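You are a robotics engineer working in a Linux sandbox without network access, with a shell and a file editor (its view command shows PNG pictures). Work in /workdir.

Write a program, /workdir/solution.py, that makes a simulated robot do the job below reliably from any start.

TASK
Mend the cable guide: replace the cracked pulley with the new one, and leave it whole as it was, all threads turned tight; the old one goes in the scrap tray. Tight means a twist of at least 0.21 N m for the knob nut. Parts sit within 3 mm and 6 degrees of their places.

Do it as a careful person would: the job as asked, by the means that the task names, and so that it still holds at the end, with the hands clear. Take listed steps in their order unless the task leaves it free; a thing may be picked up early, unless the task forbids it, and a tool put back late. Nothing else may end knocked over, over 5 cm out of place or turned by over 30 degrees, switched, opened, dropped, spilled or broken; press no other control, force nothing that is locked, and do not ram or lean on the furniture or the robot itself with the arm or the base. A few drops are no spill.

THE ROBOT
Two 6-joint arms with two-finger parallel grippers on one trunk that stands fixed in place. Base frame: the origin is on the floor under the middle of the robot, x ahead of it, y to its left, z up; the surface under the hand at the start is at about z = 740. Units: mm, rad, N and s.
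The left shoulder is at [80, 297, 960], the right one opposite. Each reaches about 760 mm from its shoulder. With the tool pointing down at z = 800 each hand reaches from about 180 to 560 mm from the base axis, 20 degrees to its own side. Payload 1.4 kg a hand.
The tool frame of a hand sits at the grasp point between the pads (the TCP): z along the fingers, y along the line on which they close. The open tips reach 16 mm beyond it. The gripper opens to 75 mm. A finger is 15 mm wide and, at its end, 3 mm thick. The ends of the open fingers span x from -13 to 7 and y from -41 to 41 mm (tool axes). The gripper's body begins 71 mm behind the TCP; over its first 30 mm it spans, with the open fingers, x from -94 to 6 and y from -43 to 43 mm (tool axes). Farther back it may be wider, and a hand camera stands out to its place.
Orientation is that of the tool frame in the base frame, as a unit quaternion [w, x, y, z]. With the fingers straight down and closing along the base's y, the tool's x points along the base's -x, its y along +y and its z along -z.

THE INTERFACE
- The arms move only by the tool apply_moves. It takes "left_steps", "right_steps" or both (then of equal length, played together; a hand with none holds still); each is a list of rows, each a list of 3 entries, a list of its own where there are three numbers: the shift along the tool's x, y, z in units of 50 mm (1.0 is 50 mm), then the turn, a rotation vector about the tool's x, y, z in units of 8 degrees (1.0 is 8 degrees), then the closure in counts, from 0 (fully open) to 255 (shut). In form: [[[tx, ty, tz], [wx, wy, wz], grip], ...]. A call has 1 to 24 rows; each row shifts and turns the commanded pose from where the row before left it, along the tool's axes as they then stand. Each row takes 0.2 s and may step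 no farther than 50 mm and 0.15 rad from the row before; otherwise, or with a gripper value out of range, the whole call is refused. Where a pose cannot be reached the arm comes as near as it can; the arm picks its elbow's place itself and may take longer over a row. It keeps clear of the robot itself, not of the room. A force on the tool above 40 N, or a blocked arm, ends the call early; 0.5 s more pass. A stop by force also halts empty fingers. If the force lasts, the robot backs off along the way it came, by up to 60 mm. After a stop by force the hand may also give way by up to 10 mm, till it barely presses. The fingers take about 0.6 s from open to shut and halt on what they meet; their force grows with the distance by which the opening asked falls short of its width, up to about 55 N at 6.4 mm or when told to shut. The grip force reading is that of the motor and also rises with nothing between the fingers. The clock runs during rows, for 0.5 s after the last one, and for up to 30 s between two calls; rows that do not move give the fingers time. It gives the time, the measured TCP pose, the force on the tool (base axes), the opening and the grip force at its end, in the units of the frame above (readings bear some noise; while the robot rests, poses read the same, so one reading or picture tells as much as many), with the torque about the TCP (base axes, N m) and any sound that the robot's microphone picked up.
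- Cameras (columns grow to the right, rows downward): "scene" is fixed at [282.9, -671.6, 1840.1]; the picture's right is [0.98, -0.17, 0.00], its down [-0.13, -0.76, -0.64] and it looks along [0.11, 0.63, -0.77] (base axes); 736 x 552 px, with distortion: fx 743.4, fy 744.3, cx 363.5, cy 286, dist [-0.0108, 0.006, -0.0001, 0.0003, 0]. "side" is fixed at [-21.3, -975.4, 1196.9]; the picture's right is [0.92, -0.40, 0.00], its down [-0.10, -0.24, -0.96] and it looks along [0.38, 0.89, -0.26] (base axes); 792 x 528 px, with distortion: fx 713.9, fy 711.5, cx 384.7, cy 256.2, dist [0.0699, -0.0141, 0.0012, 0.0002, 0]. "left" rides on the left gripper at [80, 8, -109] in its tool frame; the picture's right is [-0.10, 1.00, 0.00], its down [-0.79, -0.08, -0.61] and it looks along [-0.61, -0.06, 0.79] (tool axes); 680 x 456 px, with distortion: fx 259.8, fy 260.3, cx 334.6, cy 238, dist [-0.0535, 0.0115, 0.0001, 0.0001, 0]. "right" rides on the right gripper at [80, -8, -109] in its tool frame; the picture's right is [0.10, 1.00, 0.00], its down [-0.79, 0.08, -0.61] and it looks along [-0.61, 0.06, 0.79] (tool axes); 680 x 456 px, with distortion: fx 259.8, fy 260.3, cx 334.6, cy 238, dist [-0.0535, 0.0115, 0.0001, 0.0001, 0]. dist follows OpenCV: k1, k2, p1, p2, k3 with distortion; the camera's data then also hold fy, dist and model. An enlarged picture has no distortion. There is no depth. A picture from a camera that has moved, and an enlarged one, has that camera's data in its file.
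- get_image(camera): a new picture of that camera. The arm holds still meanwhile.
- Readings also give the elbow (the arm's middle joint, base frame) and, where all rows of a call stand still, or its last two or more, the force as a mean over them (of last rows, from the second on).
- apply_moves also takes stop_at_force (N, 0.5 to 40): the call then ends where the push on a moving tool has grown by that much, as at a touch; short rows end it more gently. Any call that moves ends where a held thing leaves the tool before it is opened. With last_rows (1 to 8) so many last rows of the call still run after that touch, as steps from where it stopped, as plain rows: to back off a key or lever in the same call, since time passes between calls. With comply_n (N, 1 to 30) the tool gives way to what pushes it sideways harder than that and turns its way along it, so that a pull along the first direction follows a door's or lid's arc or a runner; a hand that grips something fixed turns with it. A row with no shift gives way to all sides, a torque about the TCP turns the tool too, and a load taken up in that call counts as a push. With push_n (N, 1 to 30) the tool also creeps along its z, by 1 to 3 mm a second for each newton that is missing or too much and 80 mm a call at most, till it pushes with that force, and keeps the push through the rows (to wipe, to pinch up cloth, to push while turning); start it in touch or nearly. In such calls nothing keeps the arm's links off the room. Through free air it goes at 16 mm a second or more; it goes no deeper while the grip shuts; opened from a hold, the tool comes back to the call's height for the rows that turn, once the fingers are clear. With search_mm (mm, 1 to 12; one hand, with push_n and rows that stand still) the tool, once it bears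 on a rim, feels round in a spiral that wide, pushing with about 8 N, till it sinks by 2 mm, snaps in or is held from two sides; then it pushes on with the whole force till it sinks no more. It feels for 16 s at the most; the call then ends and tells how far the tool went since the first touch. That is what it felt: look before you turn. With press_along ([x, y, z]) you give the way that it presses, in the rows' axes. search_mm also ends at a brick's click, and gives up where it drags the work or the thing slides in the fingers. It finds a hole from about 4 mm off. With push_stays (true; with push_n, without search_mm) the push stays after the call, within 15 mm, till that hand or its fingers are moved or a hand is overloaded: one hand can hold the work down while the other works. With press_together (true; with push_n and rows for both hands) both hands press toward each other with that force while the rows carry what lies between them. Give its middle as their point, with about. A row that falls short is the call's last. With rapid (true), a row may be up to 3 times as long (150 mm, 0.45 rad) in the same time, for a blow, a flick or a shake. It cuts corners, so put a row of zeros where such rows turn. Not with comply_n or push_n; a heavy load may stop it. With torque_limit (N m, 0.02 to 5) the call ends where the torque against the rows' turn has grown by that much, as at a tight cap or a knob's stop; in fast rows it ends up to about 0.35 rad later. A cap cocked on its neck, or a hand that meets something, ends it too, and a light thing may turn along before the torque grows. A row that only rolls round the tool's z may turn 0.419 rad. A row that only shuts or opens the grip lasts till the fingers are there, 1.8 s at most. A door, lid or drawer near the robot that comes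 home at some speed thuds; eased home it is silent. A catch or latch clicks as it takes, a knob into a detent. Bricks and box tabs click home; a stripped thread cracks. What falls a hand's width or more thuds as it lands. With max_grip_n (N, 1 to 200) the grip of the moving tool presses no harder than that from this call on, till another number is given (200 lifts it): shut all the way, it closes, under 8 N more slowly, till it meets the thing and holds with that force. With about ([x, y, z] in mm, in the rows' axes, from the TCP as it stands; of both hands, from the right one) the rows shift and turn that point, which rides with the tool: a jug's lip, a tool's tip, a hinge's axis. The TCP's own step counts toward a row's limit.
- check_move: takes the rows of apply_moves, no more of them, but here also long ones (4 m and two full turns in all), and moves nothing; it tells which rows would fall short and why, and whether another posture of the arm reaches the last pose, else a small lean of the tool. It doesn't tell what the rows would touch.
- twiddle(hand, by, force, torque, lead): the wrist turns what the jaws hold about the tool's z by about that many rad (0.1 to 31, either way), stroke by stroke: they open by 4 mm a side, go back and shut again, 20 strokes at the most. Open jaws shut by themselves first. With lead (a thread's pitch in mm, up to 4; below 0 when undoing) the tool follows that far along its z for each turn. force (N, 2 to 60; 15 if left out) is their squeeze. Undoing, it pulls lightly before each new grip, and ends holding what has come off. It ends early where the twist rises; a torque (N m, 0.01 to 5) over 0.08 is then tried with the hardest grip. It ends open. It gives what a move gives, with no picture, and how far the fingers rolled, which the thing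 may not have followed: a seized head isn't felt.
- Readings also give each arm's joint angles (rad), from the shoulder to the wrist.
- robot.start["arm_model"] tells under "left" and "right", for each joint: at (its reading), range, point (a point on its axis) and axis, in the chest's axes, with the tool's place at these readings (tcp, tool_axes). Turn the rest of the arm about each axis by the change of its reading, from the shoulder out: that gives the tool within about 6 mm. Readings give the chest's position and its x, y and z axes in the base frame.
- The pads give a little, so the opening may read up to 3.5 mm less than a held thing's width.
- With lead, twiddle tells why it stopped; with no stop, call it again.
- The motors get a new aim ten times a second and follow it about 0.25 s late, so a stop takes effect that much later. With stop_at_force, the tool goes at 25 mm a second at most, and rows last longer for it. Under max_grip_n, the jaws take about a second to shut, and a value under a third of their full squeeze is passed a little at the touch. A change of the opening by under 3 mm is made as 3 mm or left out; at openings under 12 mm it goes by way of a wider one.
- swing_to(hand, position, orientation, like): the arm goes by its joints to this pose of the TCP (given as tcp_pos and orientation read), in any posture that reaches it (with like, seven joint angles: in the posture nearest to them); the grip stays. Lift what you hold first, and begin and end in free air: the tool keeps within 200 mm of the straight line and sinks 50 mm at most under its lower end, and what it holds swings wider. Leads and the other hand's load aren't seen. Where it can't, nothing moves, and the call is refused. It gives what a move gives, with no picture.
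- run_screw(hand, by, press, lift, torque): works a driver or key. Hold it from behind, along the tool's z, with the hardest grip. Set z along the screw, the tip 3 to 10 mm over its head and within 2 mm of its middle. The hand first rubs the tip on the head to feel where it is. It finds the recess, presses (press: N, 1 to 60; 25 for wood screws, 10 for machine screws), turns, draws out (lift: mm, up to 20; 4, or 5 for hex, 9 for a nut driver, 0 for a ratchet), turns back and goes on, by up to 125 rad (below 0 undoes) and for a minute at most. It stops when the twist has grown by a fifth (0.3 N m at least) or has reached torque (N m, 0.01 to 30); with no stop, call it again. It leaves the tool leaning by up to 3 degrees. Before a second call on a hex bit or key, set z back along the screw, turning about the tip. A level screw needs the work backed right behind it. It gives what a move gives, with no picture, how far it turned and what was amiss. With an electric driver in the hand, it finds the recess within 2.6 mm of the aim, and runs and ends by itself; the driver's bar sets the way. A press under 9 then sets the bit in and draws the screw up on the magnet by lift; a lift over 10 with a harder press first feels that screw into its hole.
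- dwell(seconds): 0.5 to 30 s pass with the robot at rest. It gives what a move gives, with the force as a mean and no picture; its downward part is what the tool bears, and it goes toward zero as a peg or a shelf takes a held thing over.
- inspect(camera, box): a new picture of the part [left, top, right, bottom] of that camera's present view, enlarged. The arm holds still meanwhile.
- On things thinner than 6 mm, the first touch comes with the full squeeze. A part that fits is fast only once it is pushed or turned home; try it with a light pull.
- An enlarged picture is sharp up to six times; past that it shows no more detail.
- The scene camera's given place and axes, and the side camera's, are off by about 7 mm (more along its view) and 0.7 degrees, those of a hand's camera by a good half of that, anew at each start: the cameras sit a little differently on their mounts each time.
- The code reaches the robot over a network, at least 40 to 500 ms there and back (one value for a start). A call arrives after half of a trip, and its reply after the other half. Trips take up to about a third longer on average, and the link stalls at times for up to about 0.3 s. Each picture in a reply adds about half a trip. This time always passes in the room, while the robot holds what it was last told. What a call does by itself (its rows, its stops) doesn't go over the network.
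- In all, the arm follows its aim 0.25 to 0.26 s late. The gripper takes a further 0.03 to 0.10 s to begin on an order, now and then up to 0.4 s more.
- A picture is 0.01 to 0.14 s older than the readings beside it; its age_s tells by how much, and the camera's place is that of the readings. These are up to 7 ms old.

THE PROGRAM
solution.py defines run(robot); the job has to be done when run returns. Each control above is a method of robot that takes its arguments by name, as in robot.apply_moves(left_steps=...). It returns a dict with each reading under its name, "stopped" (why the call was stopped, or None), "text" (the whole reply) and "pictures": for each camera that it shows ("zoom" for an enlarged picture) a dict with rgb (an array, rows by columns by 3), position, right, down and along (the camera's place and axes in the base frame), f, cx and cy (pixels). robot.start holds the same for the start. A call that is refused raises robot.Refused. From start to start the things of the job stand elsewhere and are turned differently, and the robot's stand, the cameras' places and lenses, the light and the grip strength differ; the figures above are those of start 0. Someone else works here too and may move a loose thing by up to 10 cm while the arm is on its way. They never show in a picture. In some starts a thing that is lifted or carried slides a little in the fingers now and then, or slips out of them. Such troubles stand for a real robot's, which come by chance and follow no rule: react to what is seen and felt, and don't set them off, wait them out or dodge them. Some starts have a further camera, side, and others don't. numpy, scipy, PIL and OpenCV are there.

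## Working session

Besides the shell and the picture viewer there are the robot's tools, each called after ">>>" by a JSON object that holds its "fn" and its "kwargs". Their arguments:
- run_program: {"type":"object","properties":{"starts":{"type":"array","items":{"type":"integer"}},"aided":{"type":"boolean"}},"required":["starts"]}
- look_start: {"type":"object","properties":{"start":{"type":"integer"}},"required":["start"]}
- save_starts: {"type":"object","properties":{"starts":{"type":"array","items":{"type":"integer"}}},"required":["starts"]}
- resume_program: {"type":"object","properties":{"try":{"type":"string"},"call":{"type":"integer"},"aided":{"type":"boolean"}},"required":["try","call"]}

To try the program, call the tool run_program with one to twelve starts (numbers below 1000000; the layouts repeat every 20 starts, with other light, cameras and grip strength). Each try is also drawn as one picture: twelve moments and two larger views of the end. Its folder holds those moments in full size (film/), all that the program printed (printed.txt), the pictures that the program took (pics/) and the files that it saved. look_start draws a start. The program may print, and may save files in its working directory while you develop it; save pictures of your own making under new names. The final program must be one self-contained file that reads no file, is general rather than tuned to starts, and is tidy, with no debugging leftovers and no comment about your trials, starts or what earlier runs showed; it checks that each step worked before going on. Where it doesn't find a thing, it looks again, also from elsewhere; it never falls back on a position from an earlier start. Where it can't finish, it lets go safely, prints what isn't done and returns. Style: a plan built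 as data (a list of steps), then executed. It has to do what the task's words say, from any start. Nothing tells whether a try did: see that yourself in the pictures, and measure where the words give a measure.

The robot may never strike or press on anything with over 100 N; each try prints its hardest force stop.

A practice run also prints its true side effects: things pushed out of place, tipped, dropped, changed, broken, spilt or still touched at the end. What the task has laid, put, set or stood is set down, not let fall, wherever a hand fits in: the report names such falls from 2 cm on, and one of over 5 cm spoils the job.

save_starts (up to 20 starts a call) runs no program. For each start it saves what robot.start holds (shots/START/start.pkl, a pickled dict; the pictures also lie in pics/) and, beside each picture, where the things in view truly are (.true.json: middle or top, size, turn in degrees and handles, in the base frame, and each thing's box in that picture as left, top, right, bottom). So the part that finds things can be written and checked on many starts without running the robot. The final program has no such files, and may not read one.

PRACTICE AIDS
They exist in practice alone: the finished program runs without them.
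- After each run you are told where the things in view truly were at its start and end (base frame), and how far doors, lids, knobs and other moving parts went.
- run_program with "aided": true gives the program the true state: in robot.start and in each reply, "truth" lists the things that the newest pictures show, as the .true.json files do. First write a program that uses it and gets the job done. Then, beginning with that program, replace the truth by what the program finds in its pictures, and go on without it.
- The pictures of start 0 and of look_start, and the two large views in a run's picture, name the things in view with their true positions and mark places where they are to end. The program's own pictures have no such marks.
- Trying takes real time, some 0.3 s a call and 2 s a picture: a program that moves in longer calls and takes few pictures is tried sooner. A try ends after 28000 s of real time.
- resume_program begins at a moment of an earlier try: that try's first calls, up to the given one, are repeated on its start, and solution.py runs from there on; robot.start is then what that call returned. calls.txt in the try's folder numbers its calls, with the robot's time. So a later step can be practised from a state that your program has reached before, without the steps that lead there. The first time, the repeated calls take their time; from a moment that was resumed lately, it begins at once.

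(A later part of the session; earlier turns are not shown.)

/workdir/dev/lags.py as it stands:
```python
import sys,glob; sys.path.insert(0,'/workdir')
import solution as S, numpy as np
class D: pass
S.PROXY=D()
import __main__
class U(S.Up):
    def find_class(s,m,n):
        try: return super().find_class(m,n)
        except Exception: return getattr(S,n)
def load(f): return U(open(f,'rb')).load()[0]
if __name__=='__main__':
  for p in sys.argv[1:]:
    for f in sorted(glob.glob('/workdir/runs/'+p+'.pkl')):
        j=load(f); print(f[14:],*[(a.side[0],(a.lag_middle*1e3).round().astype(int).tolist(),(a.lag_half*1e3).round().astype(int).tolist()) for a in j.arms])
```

```bash
cd /workdir && head -32 runs/020_start18/log.txt | cut -c1-170; python3 - <<'E'
import sys; sys.path.insert(0,'dev')
from lags import *
j=load('/workdir/runs/020_start18/state03.pkl')
for a in j.arms: print(a.side,a.calibrated,a.lag_middle,a.lag_half*1000, a.lag_middle*1000)
E
for s in 1 2 3 7 8 10 11 13 15 16 17 18; do echo "== $s"; grep "align\|dipped\|STEP 1[0-35]\| down" runs/020_start$s/log.txt | grep -v "set down" | awk '{ if ($3=="STEP") printf "\n %s %s:", $6,$7; else if ($3=="align") printf "a"; else if ($3=="dipped") printf "D"; else printf "!" }'; echo; done
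```

```text
   0    0 STEP 0 find_guide wall 0
   0    0   guide [array([ 0.94, 21.07, 65.13,  0.  ]), array([ 0.68,  7.66, 72.79,  0.  ]), array([ 0.63, 11.49, 45.97,  0.  ])]
   1    5   (tray) [472.0, -215.0, 768.0] -90.0
   3    0   fingers 0.90 121 [ 0.92 -0.62  1.47  0.01  0.01  0.  ]
   4    0   look 0.89 360 [-1.4 -9.5 -0.1] [ 3.3 -0.5 -0. ] [1.  1.  0.7]
   6    0   look 0.84 289 [-0.9  0.  -0.3] [ 0.3 -0.7 -0. ] [0.9 0.6 0.4]
   8    0   look 0.80 359 [-1.2 -0.4  0.5] [0.5 0.2 0.1] [0.6 0.6 0.5]
   8    0 STEP 1 find new pulley wall 35
  10    0   look 0.79 322 [ 1.2  0.9 -7.4] [-0.2  0.9  0.3] [0.9 0.7 1.3]
  11    0   sight new pulley [(0.74, array([497., 271.])), (0.52, array([491., 273.])), (0.47, array([489., 277.])), (0.44, array([496., 276.]))]
  13    0   look 0.82 241 [-0.  -2.8 -0.4] [-0.   0.2 -0.2] [0.7 0.6 1.1]
  14    0   locate new pulley 0.83 163 [495.9 272.1 754.4] tilt 0.1 like 0.95 (0.1, 0.38)
  14    0 STEP 2 search_tray wall 54
  16    0   look 0.82 325 [-1.6  0.8  0. ] [-0.   0.   0.1] [0.9 0.6 1.2]
  17    0   tray [[   0.33  -12.08 -138.08   -1.57]]
  20    0   fingers 0.93 117 [-1.95  1.05  4.72  0.    0.   -0.  ]
  21    0   look 0.77 383 [ -5.2 -14.4  -3.2] [-2.5  0.5 -2.5] [1.3 1.2 0.9]
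  23    0   look 0.82 362 [ 0.4 -2.7  0. ] [-0.2  0.2 -0.3] [0.6 0.5 0.5]
  25    0   look 0.80 313 [-0.9 -1.7 -0.4] [-0.1 -0.4  0.2] [0.7 0.6 0.4]
  27    0   look 0.79 391 [ 8.6 -2.3 -3.6] [ 0.1  0.2 -0.2] [1.  0.7 1.4]
  28    0   tray [[ 0.97 25.89  8.63  0.  ]]
  28    0 STEP 3 unscrew left nut wall 114
  33    0   look 0.81 305 [ 1.1  0.1 -0. ] [ 0.2 -0.2 -0.3] [0.6 0.5 0.7]
  34    0   gauge left nut 0.76 95 [0.1 0.2 0.2] tilt 0.4 yaw -18
  36    0   look 0.81 259 [1.4 0.2 0.5] [ 0.1 -0.3 -0.1] [0.5 0.4 0.6]
  39   88   stroke 0 run 0.9 28.1 [-0.01 -0.22  0.14] [431.0, 121.0, 808.0] 112.0 0 F [432.0, 65.0, 785.0] 0
  44  102   stroke 1 run 1.6 28.4 [ 0.03 -0.32  0.12] [432.0, 121.0, 809.0] -47.0 0 F [432.0, 65.0, 785.0] 0
  49  115   stroke 2 run 2.3 27.8 [ 0.01 -0.18  0.17] [432.0, 121.0, 809.0] 153.0 0 F [432.0, 65.0, 785.0] 0
  52    0   look 0.80 267 [-0.9 -1.9  0.3] [-0.2  0.  -0.3] [0.5 0.3 0.6]
  53    0   gauge left nut 0.73 112 [-0.   0.   1.9] tilt 0.2 yaw 11
  56  130   stroke 3 run 2.6 27.8 [ 0.01 -0.13  0.15] [432.0, 121.0, 810.0] -2.0 0 F [432.0, 65.0, 785.0] 0
  60  142   stroke 4 run 3.3 28.1 [ 0.   -0.14  0.16] [432.0, 121.0, 811.0] -159.0 0 F [432.0, 65.0, 785.0] 0
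left True [-0.   -0.   -0.    0.01 -0.   -0.  ] [ 9.5  25.84 16.5  16.96 15.58 11.13] [-3.3  -2.55 -3.45  5.28 -0.93 -1.91]
right True [ 0.    0.   -0.01  0.    0.    0.  ] [11. 27. 14. 18. 16. 12.] [  0.   0. -10.   3.   0.   0.]
== 1

 new pulley:
== 2

 new pulley:aaD!
 collar wall:aaDD!
 cover bar:aaaD!
 left nut:aaDD!
 right nut:aaDDaaDD!
== 3

 new pulley:aD!
 collar wall:aaDD!
 cover bar:aaDDaaDDaaaDD!
 left nut:aaaDD!
 right nut:aaD!
== 7

 new pulley:aaD!
 collar wall:aaD!
 cover bar:aD!
 left nut:aaD!
 right nut:aaD!
== 8

 new pulley:aaaDD!
 collar wall:aaaDD!
 cover bar:aaD!
 left nut:aaD!
 right nut:aaaaaD!
== 10

 new pulley:aaaD!
 collar wall:aaDD!
 cover bar:aaaD!
 left nut:aaaD!
 right nut:aaaD!
== 11

 new pulley:aaDD!
 collar wall:aaaaD!
 cover bar:aaaaDDaaaaaaDDaaDD!
 left nut:aD!
 right nut:aaaD!
== 13

 new pulley:aaaD!
 collar wall:aaDDaaD!
 cover bar:aaaaaD!
 left nut:aaaDDaaD!
 right nut:aaaaD!
== 15

 new pulley:aaaaD!
 collar wall:aaD!
 cover bar:aaaaaD!
 left nut:aaaaaaDDaDDaaDDaDD!
 right nut:aaaD!
== 16

 new pulley:aaaD!
 collar wall:aaaD!
 cover bar:aaD!
 left nut:aaaDDaaaDD!
 right nut:aaD!
== 17

 new pulley:aaDDaaaaaDDaaDDaaDDaaaDD!
 collar wall:aaaaDD!
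 cover bar:aaaaDDaaaDDaaaD!
 left nut:aaD!
 right nut:aD!
== 18

 new pulley:aaaD!
 collar wall:aaaDD!
 cover bar:aaaaDD!
 left nut:aD!
 right nut:aaaaaaD!
```

```bash
cd /workdir && sed -n '/STEP 10/,/STEP 11/p;/STEP 12/,/STEP 13/p' runs/020_start17/log.txt | grep -v carry| cut -c1-130; echo; sed -n '/STEP 12/,/STEP 13/p' runs/020_start11/log.txt | cut -c1-130
```

```text
 248    0 STEP 10 mount new pulley wall 1977
 252    0   locate new pulley 0.86 163 [360.8 334.4 756.2] tilt 0.7 like 1.00 (0.29, 0.35)
 254    0   locate new pulley 0.89 163 [360.4 334.3 756.1] tilt 0.7 like 0.96 (0.11, 0.34)
 256  612   at grasp [-0.5 -0.4 -0.8]
 259    0   load new pulley 0.85 145 [ 2.6  0.  18.8] [-0.4 -0.   0.3] [-0.  -0.1 -0. ] 50.8
 261    0   look 0.65 180 [ 0.2 -3.8  2.1] [1.1 0.9 1.2] [1.1 2.1 1.4]
 262    0   load new pulley 0.77 145 [ 2.6  0.  18.8] [-0.  0.  0.] [ 0.1  0.2 -0. ] 50.8
 264  629   set down [ 0.3 -0.7 -2.1]
 267    0   locate new pulley 0.81 163 [226.  132.3 754.9] tilt 0.3 like 0.77 (-0.2, 0.35)
 272    0   locate new pulley 0.84 160 [226.  133.  753.3] tilt 0.1 like 0.83 (-0.12, 0.34)
 274    0   locate new pulley 0.86 161 [225.1 133.3 753.6] tilt 0.1 like 0.63 (-0.37, 0.34)
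 276  658   at grasp [-0.5 -0.2  0.3]
 279    0   load new pulley 0.86 144 [ 1.1  0.1 17.9] [-0.   0.5  0.4] [ 0.1  0.1 -0. ] 50.8
 280    0   load new pulley 0.89 143 [ 1.1  0.1 17.9] [-0. -0.  0.] [-0.  0. -0.] 50.8
 280    0   held [0.7 0.2 1.8] 10.9
 282    0   look 0.74 363 [ 1.5 -1.3  0.1] [-0.1  0.1 -0.1] [0.3 0.3 0.4]
 283    0   load new pulley 0.73 143 [ 1.1  0.1 17.9] [ 0.  0. -0.] [-0.1 -0.   0. ] 50.8
 285    0   look 0.73 371 [-1.8  1.3 -0.4] [-0.   0.1  0.2] [0.3 0.2 0.4]
 285    0   align [2.5 1.4] h 1.6 [ 0.3 -0.3  0.1]
 288    0   look 0.72 369 [ 0.1 -0.3 -0. ] [-0.1  0.1 -0. ] [0.3 0.2 0.4]
 288    0   align [0.3 0.3] h 1.6 [0.1 0.2 0.1]
 290    0   load new pulley 0.77 143 [ 1.1  0.  17.9] [ 0. -0.  0.] [ 0. -0. -0.] 50.8
 290    0   dipped [0.6 0.7 1.3] [-3.5 -2.9  2.4]
 292    0   load new pulley 0.77 144 [ 1.1  0.1 17.9] [ 0.  0. -0.] [ 0. -0. -0.] 50.8
 292    0   dipped [0.6 0.8 1.5] [-1.5 -0.7  1.6]
 294    0   load new pulley 0.76 144 [ 1.1  0.1 17.9] [ 0.  0. -0.] [ 0. -0. -0.] 50.8
 296    0   look 0.72 372 [-0.1  0.5  0.1] [-0.1 -0.1  0.1] [0.3 0.2 0.4]
 296    0   align [0.9 1.4] h 0.7 [ 0.4 -0.2  0. ]
 298    0   look 0.73 371 [-0.  -0.1 -0.3] [-0.1 -0.   0.1] [0.3 0.2 0.4]
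 298    0   align [1.7 2.3] h 2.8 [ 0.8 -0.6  0.1]
 301    0   look 0.72 363 [0.4 0.4 0.2] [ 0.  -0.1  0. ] [0.3 0.2 0.4]
 301    0   align [-0.5 -0.6] h 3.0 [ 0.1 -0.1  0. ]
 303    0   look 0.71 369 [-0.2 -0.1 -0. ] [-0.1 -0.  -0. ] [0.3 0.2 0.4]
 303    0   align [0.5 0.5] h 3.1 [ 0.4 -0.3 -0. ]
 305    0   look 0.73 366 [0.  0.1 0.1] [-0.  -0.1 -0.1] [0.3 0.2 0.4]
 305    0   align [-0.1  0.1] h 3.2 [ 0.3 -0.2  0. ]
 307    0   load new pulley 0.76 143 [ 1.1  0.1 17.9] [-0. -0.  0.] [ 0.  0. -0.] 50.8
 307    0   dipped [0.4 0.6 1.6] [-4.5 -4.3  1.1]
 308  706   (tray) [370.0, -265.0, 768.0] -90.0
 309    0   load new pulley 0.77 144 [ 1.1  0.1 17.9] [ 0.  0. -0.] [-0. -0. -0.] 50.8
 309    0   dipped [0.4 0.6 2. ] [-4.7 -5.2  1.8]
 311    0   load new pulley 0.76 144 [ 1.1  0.1 17.9] [ 0.  0. -0.] [ 0.  0. -0.] 50.8
 313    0   look 0.71 368 [-0.  -0.2 -0.3] [-0.1  0.  -0. ] [0.3 0.2 0.4]
 313    0   align [1.2 2. ] h 3.5 [ 0.7 -0.6 -0. ]
 318    0   look 0.72 364 [-0.2 -0.   0.2] [0. 0. 0.] [0.3 0.2 0.4]
 318    0   align [ 0.2 -0.2] h 3.6 [ 0.2 -0.4 -0. ]
 320    0   load new pulley 0.76 144 [ 1.1  0.1 17.9] [-0.  0. -0.] [-0.  0. -0.] 50.8
 320    0   dipped [ 0.3 -0.  -0.3] [-2.3 -2.9  3.5]
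 321  726   (tray) [367.0, -265.0, 768.0] -90.0
 322    0   load new pulley 0.75 144 [ 1.1  0.1 17.9] [-0. -0.  0.] [-0. -0. -0.] 50.8
 322    0   dipped [ 0.3  0.  -0.2] [-1.2 -2.   4.5]
 324    0   load new pulley 0.75 143 [ 1.1  0.1 17.9] [-0. -0.  0.] [-0.  0. -0.] 50.8
 326    0   look 0.73 371 [ 0.3  0.  -0. ] [ 0.  0. -0.] [0.3 0.2 0.4]
 326    0   align [1.9 1.7] h 4.1 [ 0.3 -0.4 -0. ]
 330    0   look 0.72 369 [-0.1 -0.1  0.1] [-0.  -0.  -0.1] [0.3 0.2 0.4]
 330    0   align [ 0.  -0.1] h 3.9 [-0.2 -0.  -0. ]
 332    0   load new pulley 0.76 144 [ 1.1  0.1 17.9] [ 0.  0. -0.] [ 0.  -0.1 -0. ] 50.8
 332    0   dipped [0.3 0.1 0.9] [-5.4 -6.   1. ]
 334    0   load new pulley 0.76 143 [ 1.1  0.1 17.9] [-0. -0.  0.] [ 0.  0. -0.] 50.8
 334    0   dipped [0.3 0.2 1.2] [-3.2 -4.   1.2]
 336    0   load new pulley 0.75 144 [ 1.1  0.1 17.9] [-0. -0.  0.] [-0.  0. -0.] 50.8
 338    0   look 0.73 361 [0.6 0.3 0.5] [ 0.1 -0.   0.1] [0.3 0.2 0.4]
 338    0   align [-0.5  3.2] h 4.0 [ 0.6 -0.1  0.2]
 343    0   look 0.73 367 [-0.4 -0.7 -0.1] [-0.2  0.   0. ] [0.3 0.2 0.4]
 343    0   align [0.8 0.9] h 4.4 [ 0.  -0.6  0. ]
 345    0   look 0.73 362 [0.2 0.3 0. ] [ 0.  -0.1 -0. ] [0.3 0.2 0.4]
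 345    0   align [0. 0.] h 4.7 [-0.1 -0.4 -0. ]
 347    0   load new pulley 0.75 144 [ 1.1  0.1 17.9] [ 0. -0.  0.] [-0. -0. -0.] 50.8
 347    0   dipped [-0.3  0.1 -0. ] [-4.6 -5.7  2.9]
 349    0   load new pulley 0.76 144 [ 1.1  0.1 17.9] [-0. -0.  0.] [ 0.  0. -0.] 50.8
 349    0   dipped [-0.1  1.2  2.1] [-4.6 -5.8  1.5]
 350  771   down [-0.8  0.1 -4.6] [0.6 0.6 3.3]
 353    0   look 0.68 555 [-0.3 -0.  -0.7] [0.  0.1 0. ] [0.2 0.2 0.3]
 354    0   gauge new pulley 0.84 136 [-0.4 -0.1  0.2] tilt 0.3 yaw -0
 354    0 STEP 11 mount collar wall 2546
 397    0 STEP 12 mount cover bar wall 2777
 400    0   look 0.72 475 [-0.6  1.   1. ] [0.2 0.2 0.2] [0.3 0.3 0.5]
 401    0   locate cover bar 0.85 233 [225.   -1.9 751.9] tilt 0.4 like 0.93 (0.04, 0.39)
 403    0   look 0.71 343 [ 0.5 -0.1  0. ] [-0.  -0.2  0. ] [0.3 0.3 0.7]
 404    0   locate cover bar 0.81 235 [224.9  -2.1 752.5] tilt 0.4 like 0.88 (-0.05, 0.39)
 409  871   at grasp [-1.1 -1.3 -1.3]
 412    0   load cover bar 0.77 216 [ 2.4  0.2 19.2] [-0.2  0.8  0.1] [-0.1  0.1 -0.1] 32.9
 413    0   load cover bar 0.77 216 [ 2.4  0.2 19.2] [-0.   0.  -0.1] [ 0.  0. -0.] 32.9
 413    0   held [0.2 0.3 3.4] 11.7
 415    0   look 0.81 187 [ 0.9 -1.3  0.3] [0.4 0.4 0. ] [1.9 1.  0.7]
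 416    0   load cover bar 0.64 216 [ 2.6  0.2 19. ] [ 0.  -0.2  0.2] [-0.1  0.1 -0. ] 32.9
 418    0   look 0.79 222 [-0.9  0.9 -0.3] [-0.   0.2  0.1] [1.8 0.9 0.6]
 418    0   align [ 0.7 -1. ] h 2.5 [ 0.3 -0.3 -0.1]
 422    0   look 0.78 221 [-0.1  0.7 -0.2] [0.  0.2 0.1] [1.9 0.9 0.6]
 422    0   align [ 0.5 -0.8] h 2.6 [ 0.3 -0.2 -0. ]
 427    0   look 0.78 221 [ 0.3 -0.2 -0.3] [-0.   0.2  0. ] [1.9 0.9 0.6]
 427    0   align [-0.9  0.7] h 2.5 [0.7 0.2 0.1]
 429    0   look 0.78 222 [ 0.7 -0.5 -0.3] [-0.1  0.3 -0.1] [1.9 0.9 0.6]
 429    0   align [-0.4  0.4] h 2.5 [ 0.5 -0.   0.1]
 431    0   load cover bar 0.65 216 [ 2.5  0.2 19.1] [-0.1  0.1 -0. ] [ 0.1  0.1 -0.1] 32.9
 431    0   dipped [-0.   0.8  0.9] [-1.6 -1.2  2.7]
 433    0   load cover bar 0.65 216 [ 2.5  0.3 19.1] [-0.  0. -0.] [0.  0.1 0. ] 32.9
 433    0   dipped [-0.1  0.7  1.4] [0.2 0.4 3. ]
 435    0   load cover bar 0.67 216 [ 2.5  0.3 19.1] [-0.   0.  -0.1] [ 0.   0.1 -0. ] 32.9
 437    0   look 0.78 220 [ 0.1  0.2 -0.4] [-0.   0.3 -0. ] [1.9 0.9 0.6]
 437    0   align [0.7 1.7] h 1.3 [ 0.2 -0.3  0.1]
 441    0   look 0.78 222 [ 0.6 -0.  -0.1] [-0.   0.2 -0.1] [1.8 0.9 0.6]
 441    0   align [0.5 1. ] h 1.2 [ 0.  -0.3  0.1]
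 445    0   look 0.78 223 [ 0.7 -0.3  0.1] [-0.   0.2  0.1] [1.9 0.9 0.6]
 445    0   align [0.2 0.4] h 1.4 [-0.2 -0.3  0.1]
 447    0   load cover bar 0.68 215 [ 2.5  0.3 19.2] [-0.   0.1 -0.1] [ 0.1  0.1 -0. ] 32.9
 447    0   dipped [0.5 0.7 2. ] [-4.8 -4.9  1.2]
 449    0   load cover bar 0.68 215 [ 2.5  0.3 19.2] [-0. -0.  0.] [ 0.   0.1 -0. ] 32.9
 449    0   dipped [0.2 0.8 2.1] [-1.6 -0.9  2.9]
 451    0   load cover bar 0.68 215 [ 2.5  0.3 19.2] [-0. -0. -0.] [0.  0.1 0. ] 32.9
 453    0   look 0.77 222 [0.1 0.2 0.2] [-0.   0.3  0.1] [2.  1.  0.6]
 453    0   align [-0.3  4. ] h 4.6 [ 0.6 -0.5  0.3]
 458    0   look 0.79 223 [-0.   0.3  0.1] [ 0.1  0.  -0. ] [1.8 0.9 0.6]
 458    0   align [1.2 1. ] h 4.9 [-0.2 -1.   0. ]
 460    0   look 0.79 226 [-0.2 -0.1  0.1] [-0.  -0.1 -0. ] [1.6 0.9 0.6]
 460    0   align [ 0.4 -0.1] h 5.0 [-0.4 -0.9  0. ]
 462    0   load cover bar 0.68 215 [ 2.5  0.3 19.2] [ 0.  0. -0.] [ 0.  0. -0.] 32.9
 462    0   dipped [1.1 0.8 2.4] [-1.3 -1.8  2.3]
 463  954   down [-0.6 -0.5 -0.2] [0.7 0.5 2.9]
 466    0   look 0.74 358 [-0.3  0.1 -0.6] [-0.1 -0.2 -0.1] [0.3 0.3 0.4]
 467    0   gauge cover bar 0.77 147 [ 0.1  0.3 -1.5] tilt 0.5 yaw -0
 467    0 STEP 13 mount left nut wall 3138

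 352    0 STEP 12 mount cover bar wall 2324
 355    0   look 0.75 479 [ 0.4 -0.6 -0.1] [0.3 0.1 0.1] [0.3 0.3 0.5]
 356    0   locate cover bar 0.83 234 [ 337.8 -100.4  751.9] tilt 0.5 like 0.88 (-0.05, 0.38)
 358    0   look 0.73 341 [ 0.6 -0.2 -0.4] [ 0.1 -0.3  0.1] [0.2 0.3 0.7]
 359    0   locate cover bar 0.80 237 [ 338.  -100.6  752.3] tilt 0.4 like 0.86 (-0.08, 0.39)
 364  754   at grasp [-0.4 -0.2 -1. ]
 367    0   load cover bar 0.75 219 [ 1.   0.2 19.9] [-0.3  1.  -0.4] [-0.1 -0.  -0. ] 33.0
 368    0   load cover bar 0.75 219 [ 0.9  0.2 20. ] [ 0.   0.1 -0.1] [ 0.   0.2 -0. ] 33.0
 368    0   held [ 0.2 -1.3  3.8] 11.1
 368    0   carry [37. 48. 62. 76. 90. 97. 97. 97.]
 369  762   !! apply_moves stopped in row 8 (right hand): the held thing left the tool; the commanded pose is now the measured one
 369  762   TROUBLE stopped in row 8 (right hand): the held thing left the tool; the commanded pose is now the measured one
 374    0   look 0.76 565 [-0.7  0.9  0.1] [-0.2  0.  -0.1] [0.8 0.8 0.6]
 375    0   sight cover bar [(0.81, array([371., -98.])), (0.51, array([370., -84.])), (0.49, array([ 372., -113.])), (0.3, array(
 377    0   look 0.68 502 [-0.4  0.1 -0.2] [ 0.1 -0.1 -0.1] [0.5 0.6 0.6]
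 378    0   locate cover bar 0.86 272 [371.8 -99.2 756.3] tilt 10.6 like 0.90 (-0.01, 0.42)
 381    0   look 0.81 400 [ 0.3 -0.3 -0.4] [0.1 0.2 0.2] [0.3 0.3 0.5]
 382    0   locate cover bar 0.82 236 [371.4 -98.9 755.6] tilt 10.6 like 0.81 (-0.13, 0.34)
 384    0   look 0.79 339 [ 0.8 -0.5  0.3] [-0.1 -0.   0.1] [0.3 0.3 0.5]
 385    0   locate cover bar 0.81 237 [371.5 -98.9 755.9] tilt 10.7 like 0.80 (-0.16, 0.37)
 388  793   at grasp [ 0.4 -0.1 -0.7]
 391    0   load cover bar 0.70 217 [ 1.5  0.1 21.4] [-0.1  0.7  0. ] [ 0.2 -0.3  0.2] 32.7
 392    0   load cover bar 0.71 217 [ 1.4  0.1 21.5] [ 0.   0.1 -0. ] [-0.   0.1 -0. ] 32.7
 392    0   held [ 0.1 -1.1  5.4] 11.1
 392    0   carry [41. 37. 39.]
 394    0   look 0.72 412 [-1.5  0.2 -0.6] [ 0.1  0.1 -0. ] [0.3 0.3 0.7]
 395    0   load cover bar 0.74 217 [ 2.3  0.1 23.7] [-0.1 -0.5 -2.4] [-0.  -0.2 -0.2] 32.7
 397  806   set down [0.6 0.7 0.8]
 400    0   locate cover bar 0.83 233 [336.9 -99.2 751.6] tilt 0.4 like 0.96 (0.1, 0.38)
 403    0   look 0.76 483 [ 0.7 -0.   0.5] [ 0.1 -0.1 -0. ] [0.3 0.3 0.5]
 404    0   locate cover bar 0.84 234 [337.7 -99.4 751.8] tilt 0.6 like 0.90 (-0.02, 0.39)
 406    0   look 0.73 340 [ 0.2  0.  -0.3] [-0.1 -0.3  0. ] [0.2 0.3 0.7]
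 407    0   locate cover bar 0.82 236 [337.8 -99.7 752.1] tilt 0.5 like 0.81 (-0.15, 0.39)
 412  826   at grasp [ 0.5  0.1 -1. ]
 415    0   load cover bar 0.75 219 [ 1.2  0.2 19.8] [-0.2  0.4 -0.6] [-0.2  0.1 -0.2] 33.0
 415    0   carry [37. 48. 62. 76. 90. 97. 97. 97.]
 417    0   look 0.83 240 [ 0.6 -0.4 -0. ] [-0.1 -0.  -0.3] [1.4 0.7 0.6]
 418    0   load cover bar 0.65 219 [ 1.2  0.2 19.7] [-0.1 -0.   0.1] [-0.   0.2 -0. ] 33.0
 420    0   look 0.84 228 [-0.6  1.5  0.2] [-0.3 -0.   0.1] [1.7 0.9 0.6]
 420    0   align [ 0.6 -0.5] h 2.6 [-0.1 -0.4 -0. ]
 422    0   look 0.85 229 [-0.2  0.6 -0. ] [-0.1  0.2  0. ] [1.7 0.9 0.6]
 422    0   align [ 0.7 -0.4] h 2.5 [ 0.  -0.4 -0.1]
 427    0   look 0.84 224 [ 0.2  0.1 -0. ] [-0.2  0.1 -0. ] [1.9 0.9 0.6]
 427    0   align [1.3 0.9] h 2.5 [ 0.3 -0.5  0. ]
 429    0   look 0.84 224 [ 0.3  0.3 -0.1] [-0.2  0.1 -0. ] [1.8 0.9 0.6]
 429    0   align [0.2 0.2] h 2.5 [ 0.2 -0.3 -0. ]
 431    0   load cover bar 0.66 219 [ 1.2  0.3 19.8] [-0.1  0.  -0.1] [ 0.   0.1 -0. ] 33.0
 431    0   dipped [0.7 0.6 1.4] [-5.7 -2.3  2. ]
 433    0   load cover bar 0.67 219 [ 1.2  0.3 19.8] [ 0. -0.  0.] [ 0. -0.  0.] 33.0
 433    0   dipped [0.7 0.6 1.7] [-3.5 -1.9  3.3]
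 435    0   load cover bar 0.67 219 [ 1.2  0.3 19.7] [-0. -0.  0.] [-0.   0.2  0. ] 33.0
 437    0   look 0.83 220 [-0.   0.4 -0.2] [-0.1  0.1  0.1] [1.9 0.9 0.6]
 437    0   align [0.4 1.1] h -0.9 [ 0.2 -0.2  0.1]
 439    0   look 0.83 221 [-0.  -0.  -0.4] [-0.1  0.3  0. ] [1.9 0.9 0.6]
 439    0   align [1.5 1.8] h -0.3 [ 0.4 -0.5  0. ]
 441    0   look 0.84 223 [ 0.1 -0.2 -0. ] [-0.1  0.2 -0. ] [1.9 0.9 0.6]
 441    0   align [0.1 0.8] h 3.1 [ 0.3 -0.4 -0. ]
 446    0   look 0.83 223 [ 0.9 -0.   0.5] [-0.2  0.  -0. ] [1.9 0.9 0.6]
 446    0   align [0.1 0.8] h 3.3 [ 0.3 -0.5  0. ]
 451    0   look 0.82 232 [0.2 0.4 0.2] [-0.   0.1 -0. ] [1.7 0.9 0.6]
 451    0   align [-1.1 -1. ] h 3.7 [-0.1 -0.2 -0. ]
 453    0   look 0.82 228 [0.1 0.2 0.1] [-0.1  0.1 -0. ] [1.9 0.9 0.6]
 453    0   align [ 0.2 -0. ] h 3.7 [ 0.1 -0.5 -0. ]
 455    0   load cover bar 0.67 216 [ 2.   0.3 22.6] [ 0.  -0.2 -3. ] [ 0.6 -0.  -0.1] 32.7
 455    0   dipped [-0.1 -0.1  1.8] [-4.6 -3.1  2.6]
 457    0   load cover bar 0.66 216 [ 2.   0.3 22.6] [ 0. -0.  0.] [-0.  0. -0.] 32.7
 457    0   dipped [-0.1 -0.1  1.8] [-6.7 -3.1  1.6]
 459    0   load cover bar 0.66 216 [ 2.   0.3 22.5] [ 0. -0.  0.] [-0. -0. -0.] 32.7
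 461    0   look 0.83 224 [ 0.2 -0.1 -0.1] [-0.1  0.2  0.1] [2.  1.  0.6]
 461    0   align [0.9 4.1] h 3.2 [ 0.5 -0.4  0.3]
 463    0   look 0.85 228 [ 0.2 -0.2 -0. ] [-0.1  0.1 -0. ] [1.8 0.9 0.6]
 463    0   align [-0.2 -0. ] h 3.0 [-0.6 -0.3  0. ]
 465    0   load cover bar 0.66 216 [ 2.   0.3 22.6] [-0.  0. -0.] [ 0.  0. -0.] 32.7
 465    0   dipped [0.5 0.4 1.9] [-3.7 -2.8  1.1]
 467    0   load cover bar 0.67 216 [ 1.9  0.3 22.6] [-0.   0.1 -0.1] [ 0. -0.  0.] 32.7
 467    0   dipped [1.4 1.  5.9] [-7.9 -5.2 -0.2]
 468  900   down [-0.3 -1.  -2.1] [ 0.2 -1.6  2.6]
 471    0   look 0.79 367 [-0.4 -0.3 -0.1] [ 0.1 -0.1 -0.1] [0.3 0.4 0.4]
 472    0   gauge cover bar 0.75 151 [ 0.3  0.8 -1.8] tilt 0.6 yaw -0
 472    0 STEP 13 mount left nut wall 2812
```

```bash
cd /workdir; echo '{}' > dev/cfg.json; wc -l dev/geom.py dev/vision.py dev/shapes.py dev/arm.py dev/cell.py dev/job.py dev/devmain.py; cat dev/arm.py
```

```text
   83 dev/geom.py
  388 dev/vision.py
   73 dev/shapes.py
  310 dev/arm.py
  353 dev/cell.py
  608 dev/job.py
   69 dev/devmain.py
 1884 total
from shapes import *  # DEV

# ---------------------------------------------------------------- the arms

class Trouble(Exception):
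    """A step cannot go on."""


class Stopped(Trouble):
    """A move has ended before its goal."""


def gap_between(T, target):
    return np.r_[target[:3, 3] - T[:3, 3], rotvec(target[:3, :3] @ T[:3, :3].T)]


def between(a, b, share):
    step = gap_between(a, b) * share
    return pose(a[:3, 3] + step[:3], rot(step[3:]) @ a[:3, :3])


class Chain:
    """An arm's kinematics, from the robot's own model of it."""

    MOVING = [0, 1, 3, 4, 5, 6]

    def __init__(self, start, side):
        model = start["arm_model"][side]
        chest = np.array(start["chest position"])
        self.rest, self.limits, points, axes = (
            np.array(model[key], float)[self.MOVING] for key in ("at", "range", "point", "axis"))
        self.points = points + chest
        self.axes = axes / np.linalg.norm(axes, axis=1)[:, None]
        self.tool = pose(model["tcp"] + chest, nearest_rotation(np.array(model["tool_axes"]).T))

    def forward(self, q):
        """The tool's pose and the Jacobian."""
        R, t = np.eye(3), np.zeros(3)
        axes, points = np.zeros((6, 3)), np.zeros((6, 3))
        for j in range(6):
            axes[j], points[j] = R @ self.axes[j], R @ self.points[j] + t
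            R = R @ rot(self.axes[j] * (q[j] - self.rest[j]))
            t = points[j] - R @ self.points[j]
        T = pose(t, R) @ self.tool
        return T, np.r_[np.cross(axes, T[:3, 3] - points).T, axes.T]

    def inverse(self, target, seed=None):
        """Joint angles for a pose, or None."""
        q = np.array(self.rest if seed is None else seed, float)
        weights = np.array([1, 1, 1, 200, 200, 200.0])
        for _ in range(30):
            T, J = self.forward(q)
            miss = gap_between(T, target) * weights
            if norm(miss) < 0.01:
                return q
            J = J * weights[:, None]
            step = np.linalg.solve(J.T @ J + np.eye(6) * min(200, 4 * norm(miss)), J.T @ miss)
            q = np.clip(q + step * min(1, 0.5 / np.abs(step).max()), *self.limits.T)
        return None

    def adjust(self, change, pivot):
        """Takes in a change of the joints' zeros, of the base's pose (about a pivot) and of the tool's."""
        turn = rot(change[9:12])
        base = pose(pivot + change[6:9] - turn @ pivot, turn)
        self.rest = self.rest - change[:6]
        self.points, self.axes = apply(base, self.points), self.axes @ turn.T
        self.tool = base @ self.tool @ pose(change[12:15], rot(change[15:]))


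class Arm:
    """One arm. Its joints stick, so each is aimed past its goal by a lag that is learnt on the way.

    Poses are true ones: they come from a model of the arm that a Kalman filter keeps fitted to
    what the hand's camera sees.
    """

    ROW_S = 0.2
    TRAIL_S = np.array([0.05, 0.05, 0.05, 0.2, 0.25, 0.25])
    PLAY = np.array([2.8, 1.3, 1.0, 1.8, 1.6, 0.0]) / 1000
    DOUBT = np.repeat([0.03, 0.03, 12.0, 0.03, 4.0, 0.02], 3)
    SLACK = np.array([1.5, 0.8, 0.6, 0.9, 0.9, 0.6]) / 1000  # the doubt that a joint's move adds
    DRIFT = np.repeat([0.35, 0.0012, 0.05, 0.0002], 3)  # the doubt that 30 mm of travel add
    SIGHT = np.repeat([0.12, 0.0012], 3)
    BENT = 0.5  # the elbow's least angle: it is straight at 0.24

    def __init__(self, robot, side):
        self.robot, self.side = robot, side
        self.nominal, self.model = Chain(robot.start, side), Chain(robot.start, side)
        self.doubt = np.diag(self.DOUBT ** 2)
        self.lag_middle = np.array([0, 0, -0.010, 0.003, 0, 0])
        self.lag_half = np.array([0.011, 0.027, 0.014, 0.018, 0.016, 0.012])
        self.closure = 0
        self.q = self.nominal.rest.copy()
        self.take(robot.start)
        self.aim, self.seen_at = self.q.copy(), self.q.copy()
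        self.camera = View(robot.start["pictures"][side])
        self.nominal_mount = inv(self.nominal.forward(self.motors)[0]) @ self.camera.pose
        self.mount = self.nominal_mount
        self.wood = None  # the board's colour, as this camera shows it
        self.load = None
        self.calibrated = False
        self.resting = False

    def take(self, reply):
        side = self.side
        w, x, y, z = reply[side + "_orientation"]
        read = pose(reply[side + "_tcp_pos"], Rotation.from_quat([x, y, z, w]).as_matrix())
        self.take_pose(read, 0.0007, np.array(reply[side + "_joint angles"])[Chain.MOVING])
        self.read = np.array(reply[side + "_joint angles"])[Chain.MOVING]  # DBG
        self.gap = reply[side + "_finger_gap"]
        self.force = np.array(reply[side + "_ft_force"])
        self.torque = np.array(reply[side + "_wrist_torque"])
        self.reply = reply  # DBG

    def take_pose(self, read, blur, angles):
        """Finds the motors' angles from the tool's pose as read, with its blur (rad), and the angles as read."""
        T, J = self.nominal.forward(angles)
        weights = 1 / np.repeat([0.08, blur], 3)
        J = J * weights[:, None]
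        self.motors = angles + np.linalg.solve(J.T @ J + np.eye(6) / 0.0007 ** 2, J.T @ (gap_between(T, read) * weights))
        self.q = np.clip(self.q, self.motors - self.PLAY, self.motors + self.PLAY)

    @property
    def pose(self):
        return self.model.forward(self.q)[0]

    @property
    def eye(self):
        return self.pose @ self.mount

    @property
    def emptied(self):
        """Whether the fingers have lost their load."""
        return self.load is not None and self.gap < self.load.kind.width - 6

    def bearing(self, place):
        """The direction from the arm's foot to a place."""
        return math.atan2(*(place - self.nominal.points[0])[1::-1])

    def distance(self, place):
        return norm((place - self.nominal.points[0])[:2])

    def correct(self, landmark, fit):
        """Fits the model to a landmark whose pose is known and has been measured in a picture."""
        T, J = self.model.forward(self.q)
        one, none = np.eye(3), np.zeros((3, 3))
        tool, axes = T[:3, :3], landmark[:3, :3]
        lever = np.cross(one, T[:3, 3] - landmark[:3, 3]).T
        H = np.block([[J[:3], one, lever, tool, none], [J[3:], none, one, none, tool]])
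        carry = np.block([[axes, lever @ axes], [none, axes]])
        noise = 6 * carry @ fit.covariance @ carry.T + np.diag(self.SIGHT ** 2)
        moved, self.seen_at = np.abs(self.q - self.seen_at), self.q.copy()
        travel = np.clip(moved @ (400, 400, 400, 250, 200, 60) / 30, 0.15, 3)
        self.doubt += np.diag(np.r_[self.SLACK ** 2 * np.clip(moved / 0.002, 0.1, 1), self.DRIFT ** 2 * travel])
        gain = self.doubt @ H.T @ np.linalg.inv(H @ self.doubt @ H.T + noise)
        miss = gap_between(T, landmark @ inv(fit.pose) @ inv(self.mount))
        self.model.adjust(gain @ miss, landmark[:3, 3])
        self.doubt -= gain @ H @ self.doubt
        note('  look %.2f %d' % fit[1:3], miss[:3].round(1), (miss[3:] / DEG).round(1), np.sqrt(np.diag(noise))[:3].round(1))  # DBG

    def room(self, target):
        """How far (rad) a pose keeps the joints from their limits and the elbow from stretched."""
        q = self.model.inverse(target)
        if q is None:
            return -1.0
        low, high = self.model.limits.T
        return float(min((q - low).min(), (high - q).min(), q[2] - self.BENT))

    def joints_for(self, target, seed):
        q = self.model.inverse(target, seed)
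        if q is None or q[2] < self.BENT - 0.05:
            raise Trouble(f"the {self.side} arm cannot reach {np.round(target[:3, 3])}")
        return q

    def play(self, aims, closures=None, **options):
        """Sends joint aims as rows."""
        closures = [self.closure] * len(aims) if closures is None else closures
        longest = 3 if options.get("rapid") else 1
        low, high = self.nominal.limits.T
        last, rows = self.nominal.forward(self.aim)[0], []
        for aim, closure in zip(aims, closures):
            aim = np.clip(aim, low + 0.005, high - 0.005)
            origin, target = last, self.nominal.forward(aim)[0]
            step = gap_between(origin, target)
            pieces = int(max(norm(step[:3]) / 48, norm(step[3:]) / 0.145) / longest) + 1
            for piece in range(1, pieces + 1):
                here = between(origin, target, piece / pieces)
                row = inv(last) @ here
                rows.append([(row[:3, 3] / 50).round(6).tolist(),
                             (rotvec(row[:3, :3]) / (8 * DEG)).round(6).tolist(), int(closure)])
                last = here
        for first in range(0, len(rows), 24):
            chunk = rows[first:first + 24]
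            reply = self.robot.apply_moves(**{self.side + "_steps": chunk}, **options)
            self.take(reply)
            self.closure = chunk[-1][2]
            if reply["stopped"]:
                self.aim = self.motors.copy()
                raise Stopped(reply["stopped"])
        self.aim = aim

    def aims_along(self, path):
        """Aims that take the joints along a path of joint angles, and the way each last moves."""
        steps = np.diff(np.r_[[self.q], path], axis=0)
        ahead = np.r_[steps[1:], np.zeros((1, 6))]
        moving = np.ptp(np.r_[[self.q], path], axis=0) > 0.0012
        ways = np.sign(steps + 0.5 * ahead) * moving
        aims = path + self.lag_middle + ways * self.lag_half + self.TRAIL_S * (steps + ahead) / 2 / self.ROW_S
        ready = self.q + self.lag_middle + 0.8 * ways[0] * self.lag_half
        rest = path[-1] + self.lag_middle + ways[-1] * self.lag_half
        return [ready, *aims, rest, rest], ways[-1]

    def follow(self, path, learn=True, **options):
        """Takes the joints along a path; in free air it learns from where they come to rest."""
        for piece in np.array_split(np.array(path), (len(path) - 1) // 20 + 1):
            before = self.q.copy()
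            aims, ways = self.aims_along(piece)
            self.play(aims, **options)
            if self.emptied:
                raise Stopped(f"the {self.load.name} has slipped out of the fingers")
            if norm(gap_between(self.pose, self.model.forward(piece[-1])[0])[:3]) > 30:
                raise Stopped(f"the {self.side} arm has fallen short of its goal")
            self.q = before
            for motors in piece + self.motors - piece[-1]:
                self.q = np.clip(self.q, motors - self.PLAY, motors + self.PLAY)
            if learn:
                short = piece[-1] - self.q
                stuck = np.abs(self.q - before) < 0.001
                short = np.where(stuck, ways * np.maximum(ways * short, 0.003), short) * np.abs(ways)
                self.lag_middle = np.clip(self.lag_middle + 0.55 * short, -0.04, 0.04)
                self.lag_half = np.clip(self.lag_half + 0.25 * ways * np.clip(short, -0.01, 0.01), 0.005, 0.045)

    def glide(self, *targets, speed=120.0, spin=0.6, **options):
        """Moves the tool along straight lines, at a speed (mm/s) and a rate of turn (rad/s)."""
        here, q, path = self.pose, self.q, []
        for target in targets:
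            step = gap_between(here, target)
            count = int(max(norm(step[:3]) / speed, norm(step[3:]) / spin) / self.ROW_S) + 1
            for k in range(1, count + 1):
                q = self.joints_for(between(here, target, k / count), q)
                path.append(q)
            here = target
        self.follow(path, **options)

    def sweep(self, start, end, stride=1000.0, roll=0.8):
        """Poses from one to another that roll the wrist the way round that its joint allows."""
        headings = []
        for T in (start, end):
            bearing = self.bearing(T[:3, 3])
            headings.append(bearing + wrap(heading_of(T) - bearing))
        ends = [pose(T[:3, 3], rot(-UP * heading) @ T[:3, :3]) for T, heading in zip((start, end), headings)]
        poses = []
        count = int(max(norm(end[:2, 3] - start[:2, 3]) / stride, abs(headings[1] - headings[0]) / roll)) + 1
        for share in np.arange(1, count + 1) / count:
            T = between(*ends, share)
            poses.append(pose(T[:3, 3], rot(UP * np.interp(share, (0, 1), headings)) @ T[:3, :3]))
        return poses

    def settle(self, target, across, height, angle, tries=3):
        """Creeps on until the tool is in place, by the finest joints that can do it."""
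        weights = 1 / np.array([across, across, height, angle, angle, angle])
        for _ in range(tries):
            T, J = self.model.forward(self.q)
            miss, J = gap_between(T, target) * weights, J * weights[:, None]
            if max(norm(miss[:2]), abs(miss[2]), norm(miss[3:])) < 1:
                return
            for joints in ([3, 4, 5], [0, 3, 4, 5], [0, 2, 3, 4, 5], [0, 1, 2, 3, 4, 5]):
                step = np.zeros(6)
                step[joints] = np.linalg.lstsq(J[:, joints], miss, rcond=None)[0]
                left = miss - J @ step
                if max(2 * norm(left[:2]), abs(left[2]), norm(left[3:])) < 0.8:
                    break
            self.follow([self.q + step])

    def landing(self, grasp, place):
        """How the load would miss a place if the shoulder alone took it down, and the Jacobian of that."""
        T, J = self.model.forward(self.q)
        J[:3] += np.cross(J[3:].T, T[:3, :3] @ grasp[:3, 3]).T
        arc = J[:, 1] / J[2, 1]
        miss = gap_between(T @ grasp, place)
        return miss - arc * miss[2], J - np.outer(arc, J[2])

    def steer(self, grasp, place, angle, tries=4):
        """Turns the wrist, the finest part of the arm, until a dip would land the load at a place."""
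        for _ in range(tries):
            miss, J = self.landing(grasp, place)
            if norm(miss[:2]) < 0.45 and abs(miss[5]) < angle:
                return
            self.follow([self.q + np.r_[0, 0, 0, np.linalg.solve(J[[0, 1, 5], 3:], miss[[0, 1, 5]])]])

    def dip(self, depth, **options):
        """Lowers the tool by the shoulder alone: with the other joints stuck, its path is known exactly."""
        turn = -depth / self.model.forward(self.q)[1][2, 1]
        count = int(abs(depth) / 2) + 1
        self.follow([self.q + np.eye(6)[1] * turn * k / count for k in range(1, count + 1)], **options)

    def grip(self, gap, **options):
        """Opens or shuts the fingers, with the joints left free to give either way."""
        closure = round(255 * (1 - gap / 75))
        self.play([self.q + self.lag_middle] * 3, [self.closure, closure, closure], **options)

    def picture(self, points=None, margin=12):
        """A picture from the hand's camera, enlarged round some points if they are given."""
        if points is None:
            view = View(self.robot.get_image(camera=self.side)["pictures"][self.side])
        else:
            box = self.camera.box_round(apply(inv(self.eye), points), margin)
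            view = View(self.robot.inspect(camera=self.side, box=box)["pictures"]["zoom"])
        self.take_pose(view.pose @ inv(self.nominal_mount), 0.002, self.motors)
        return view
```

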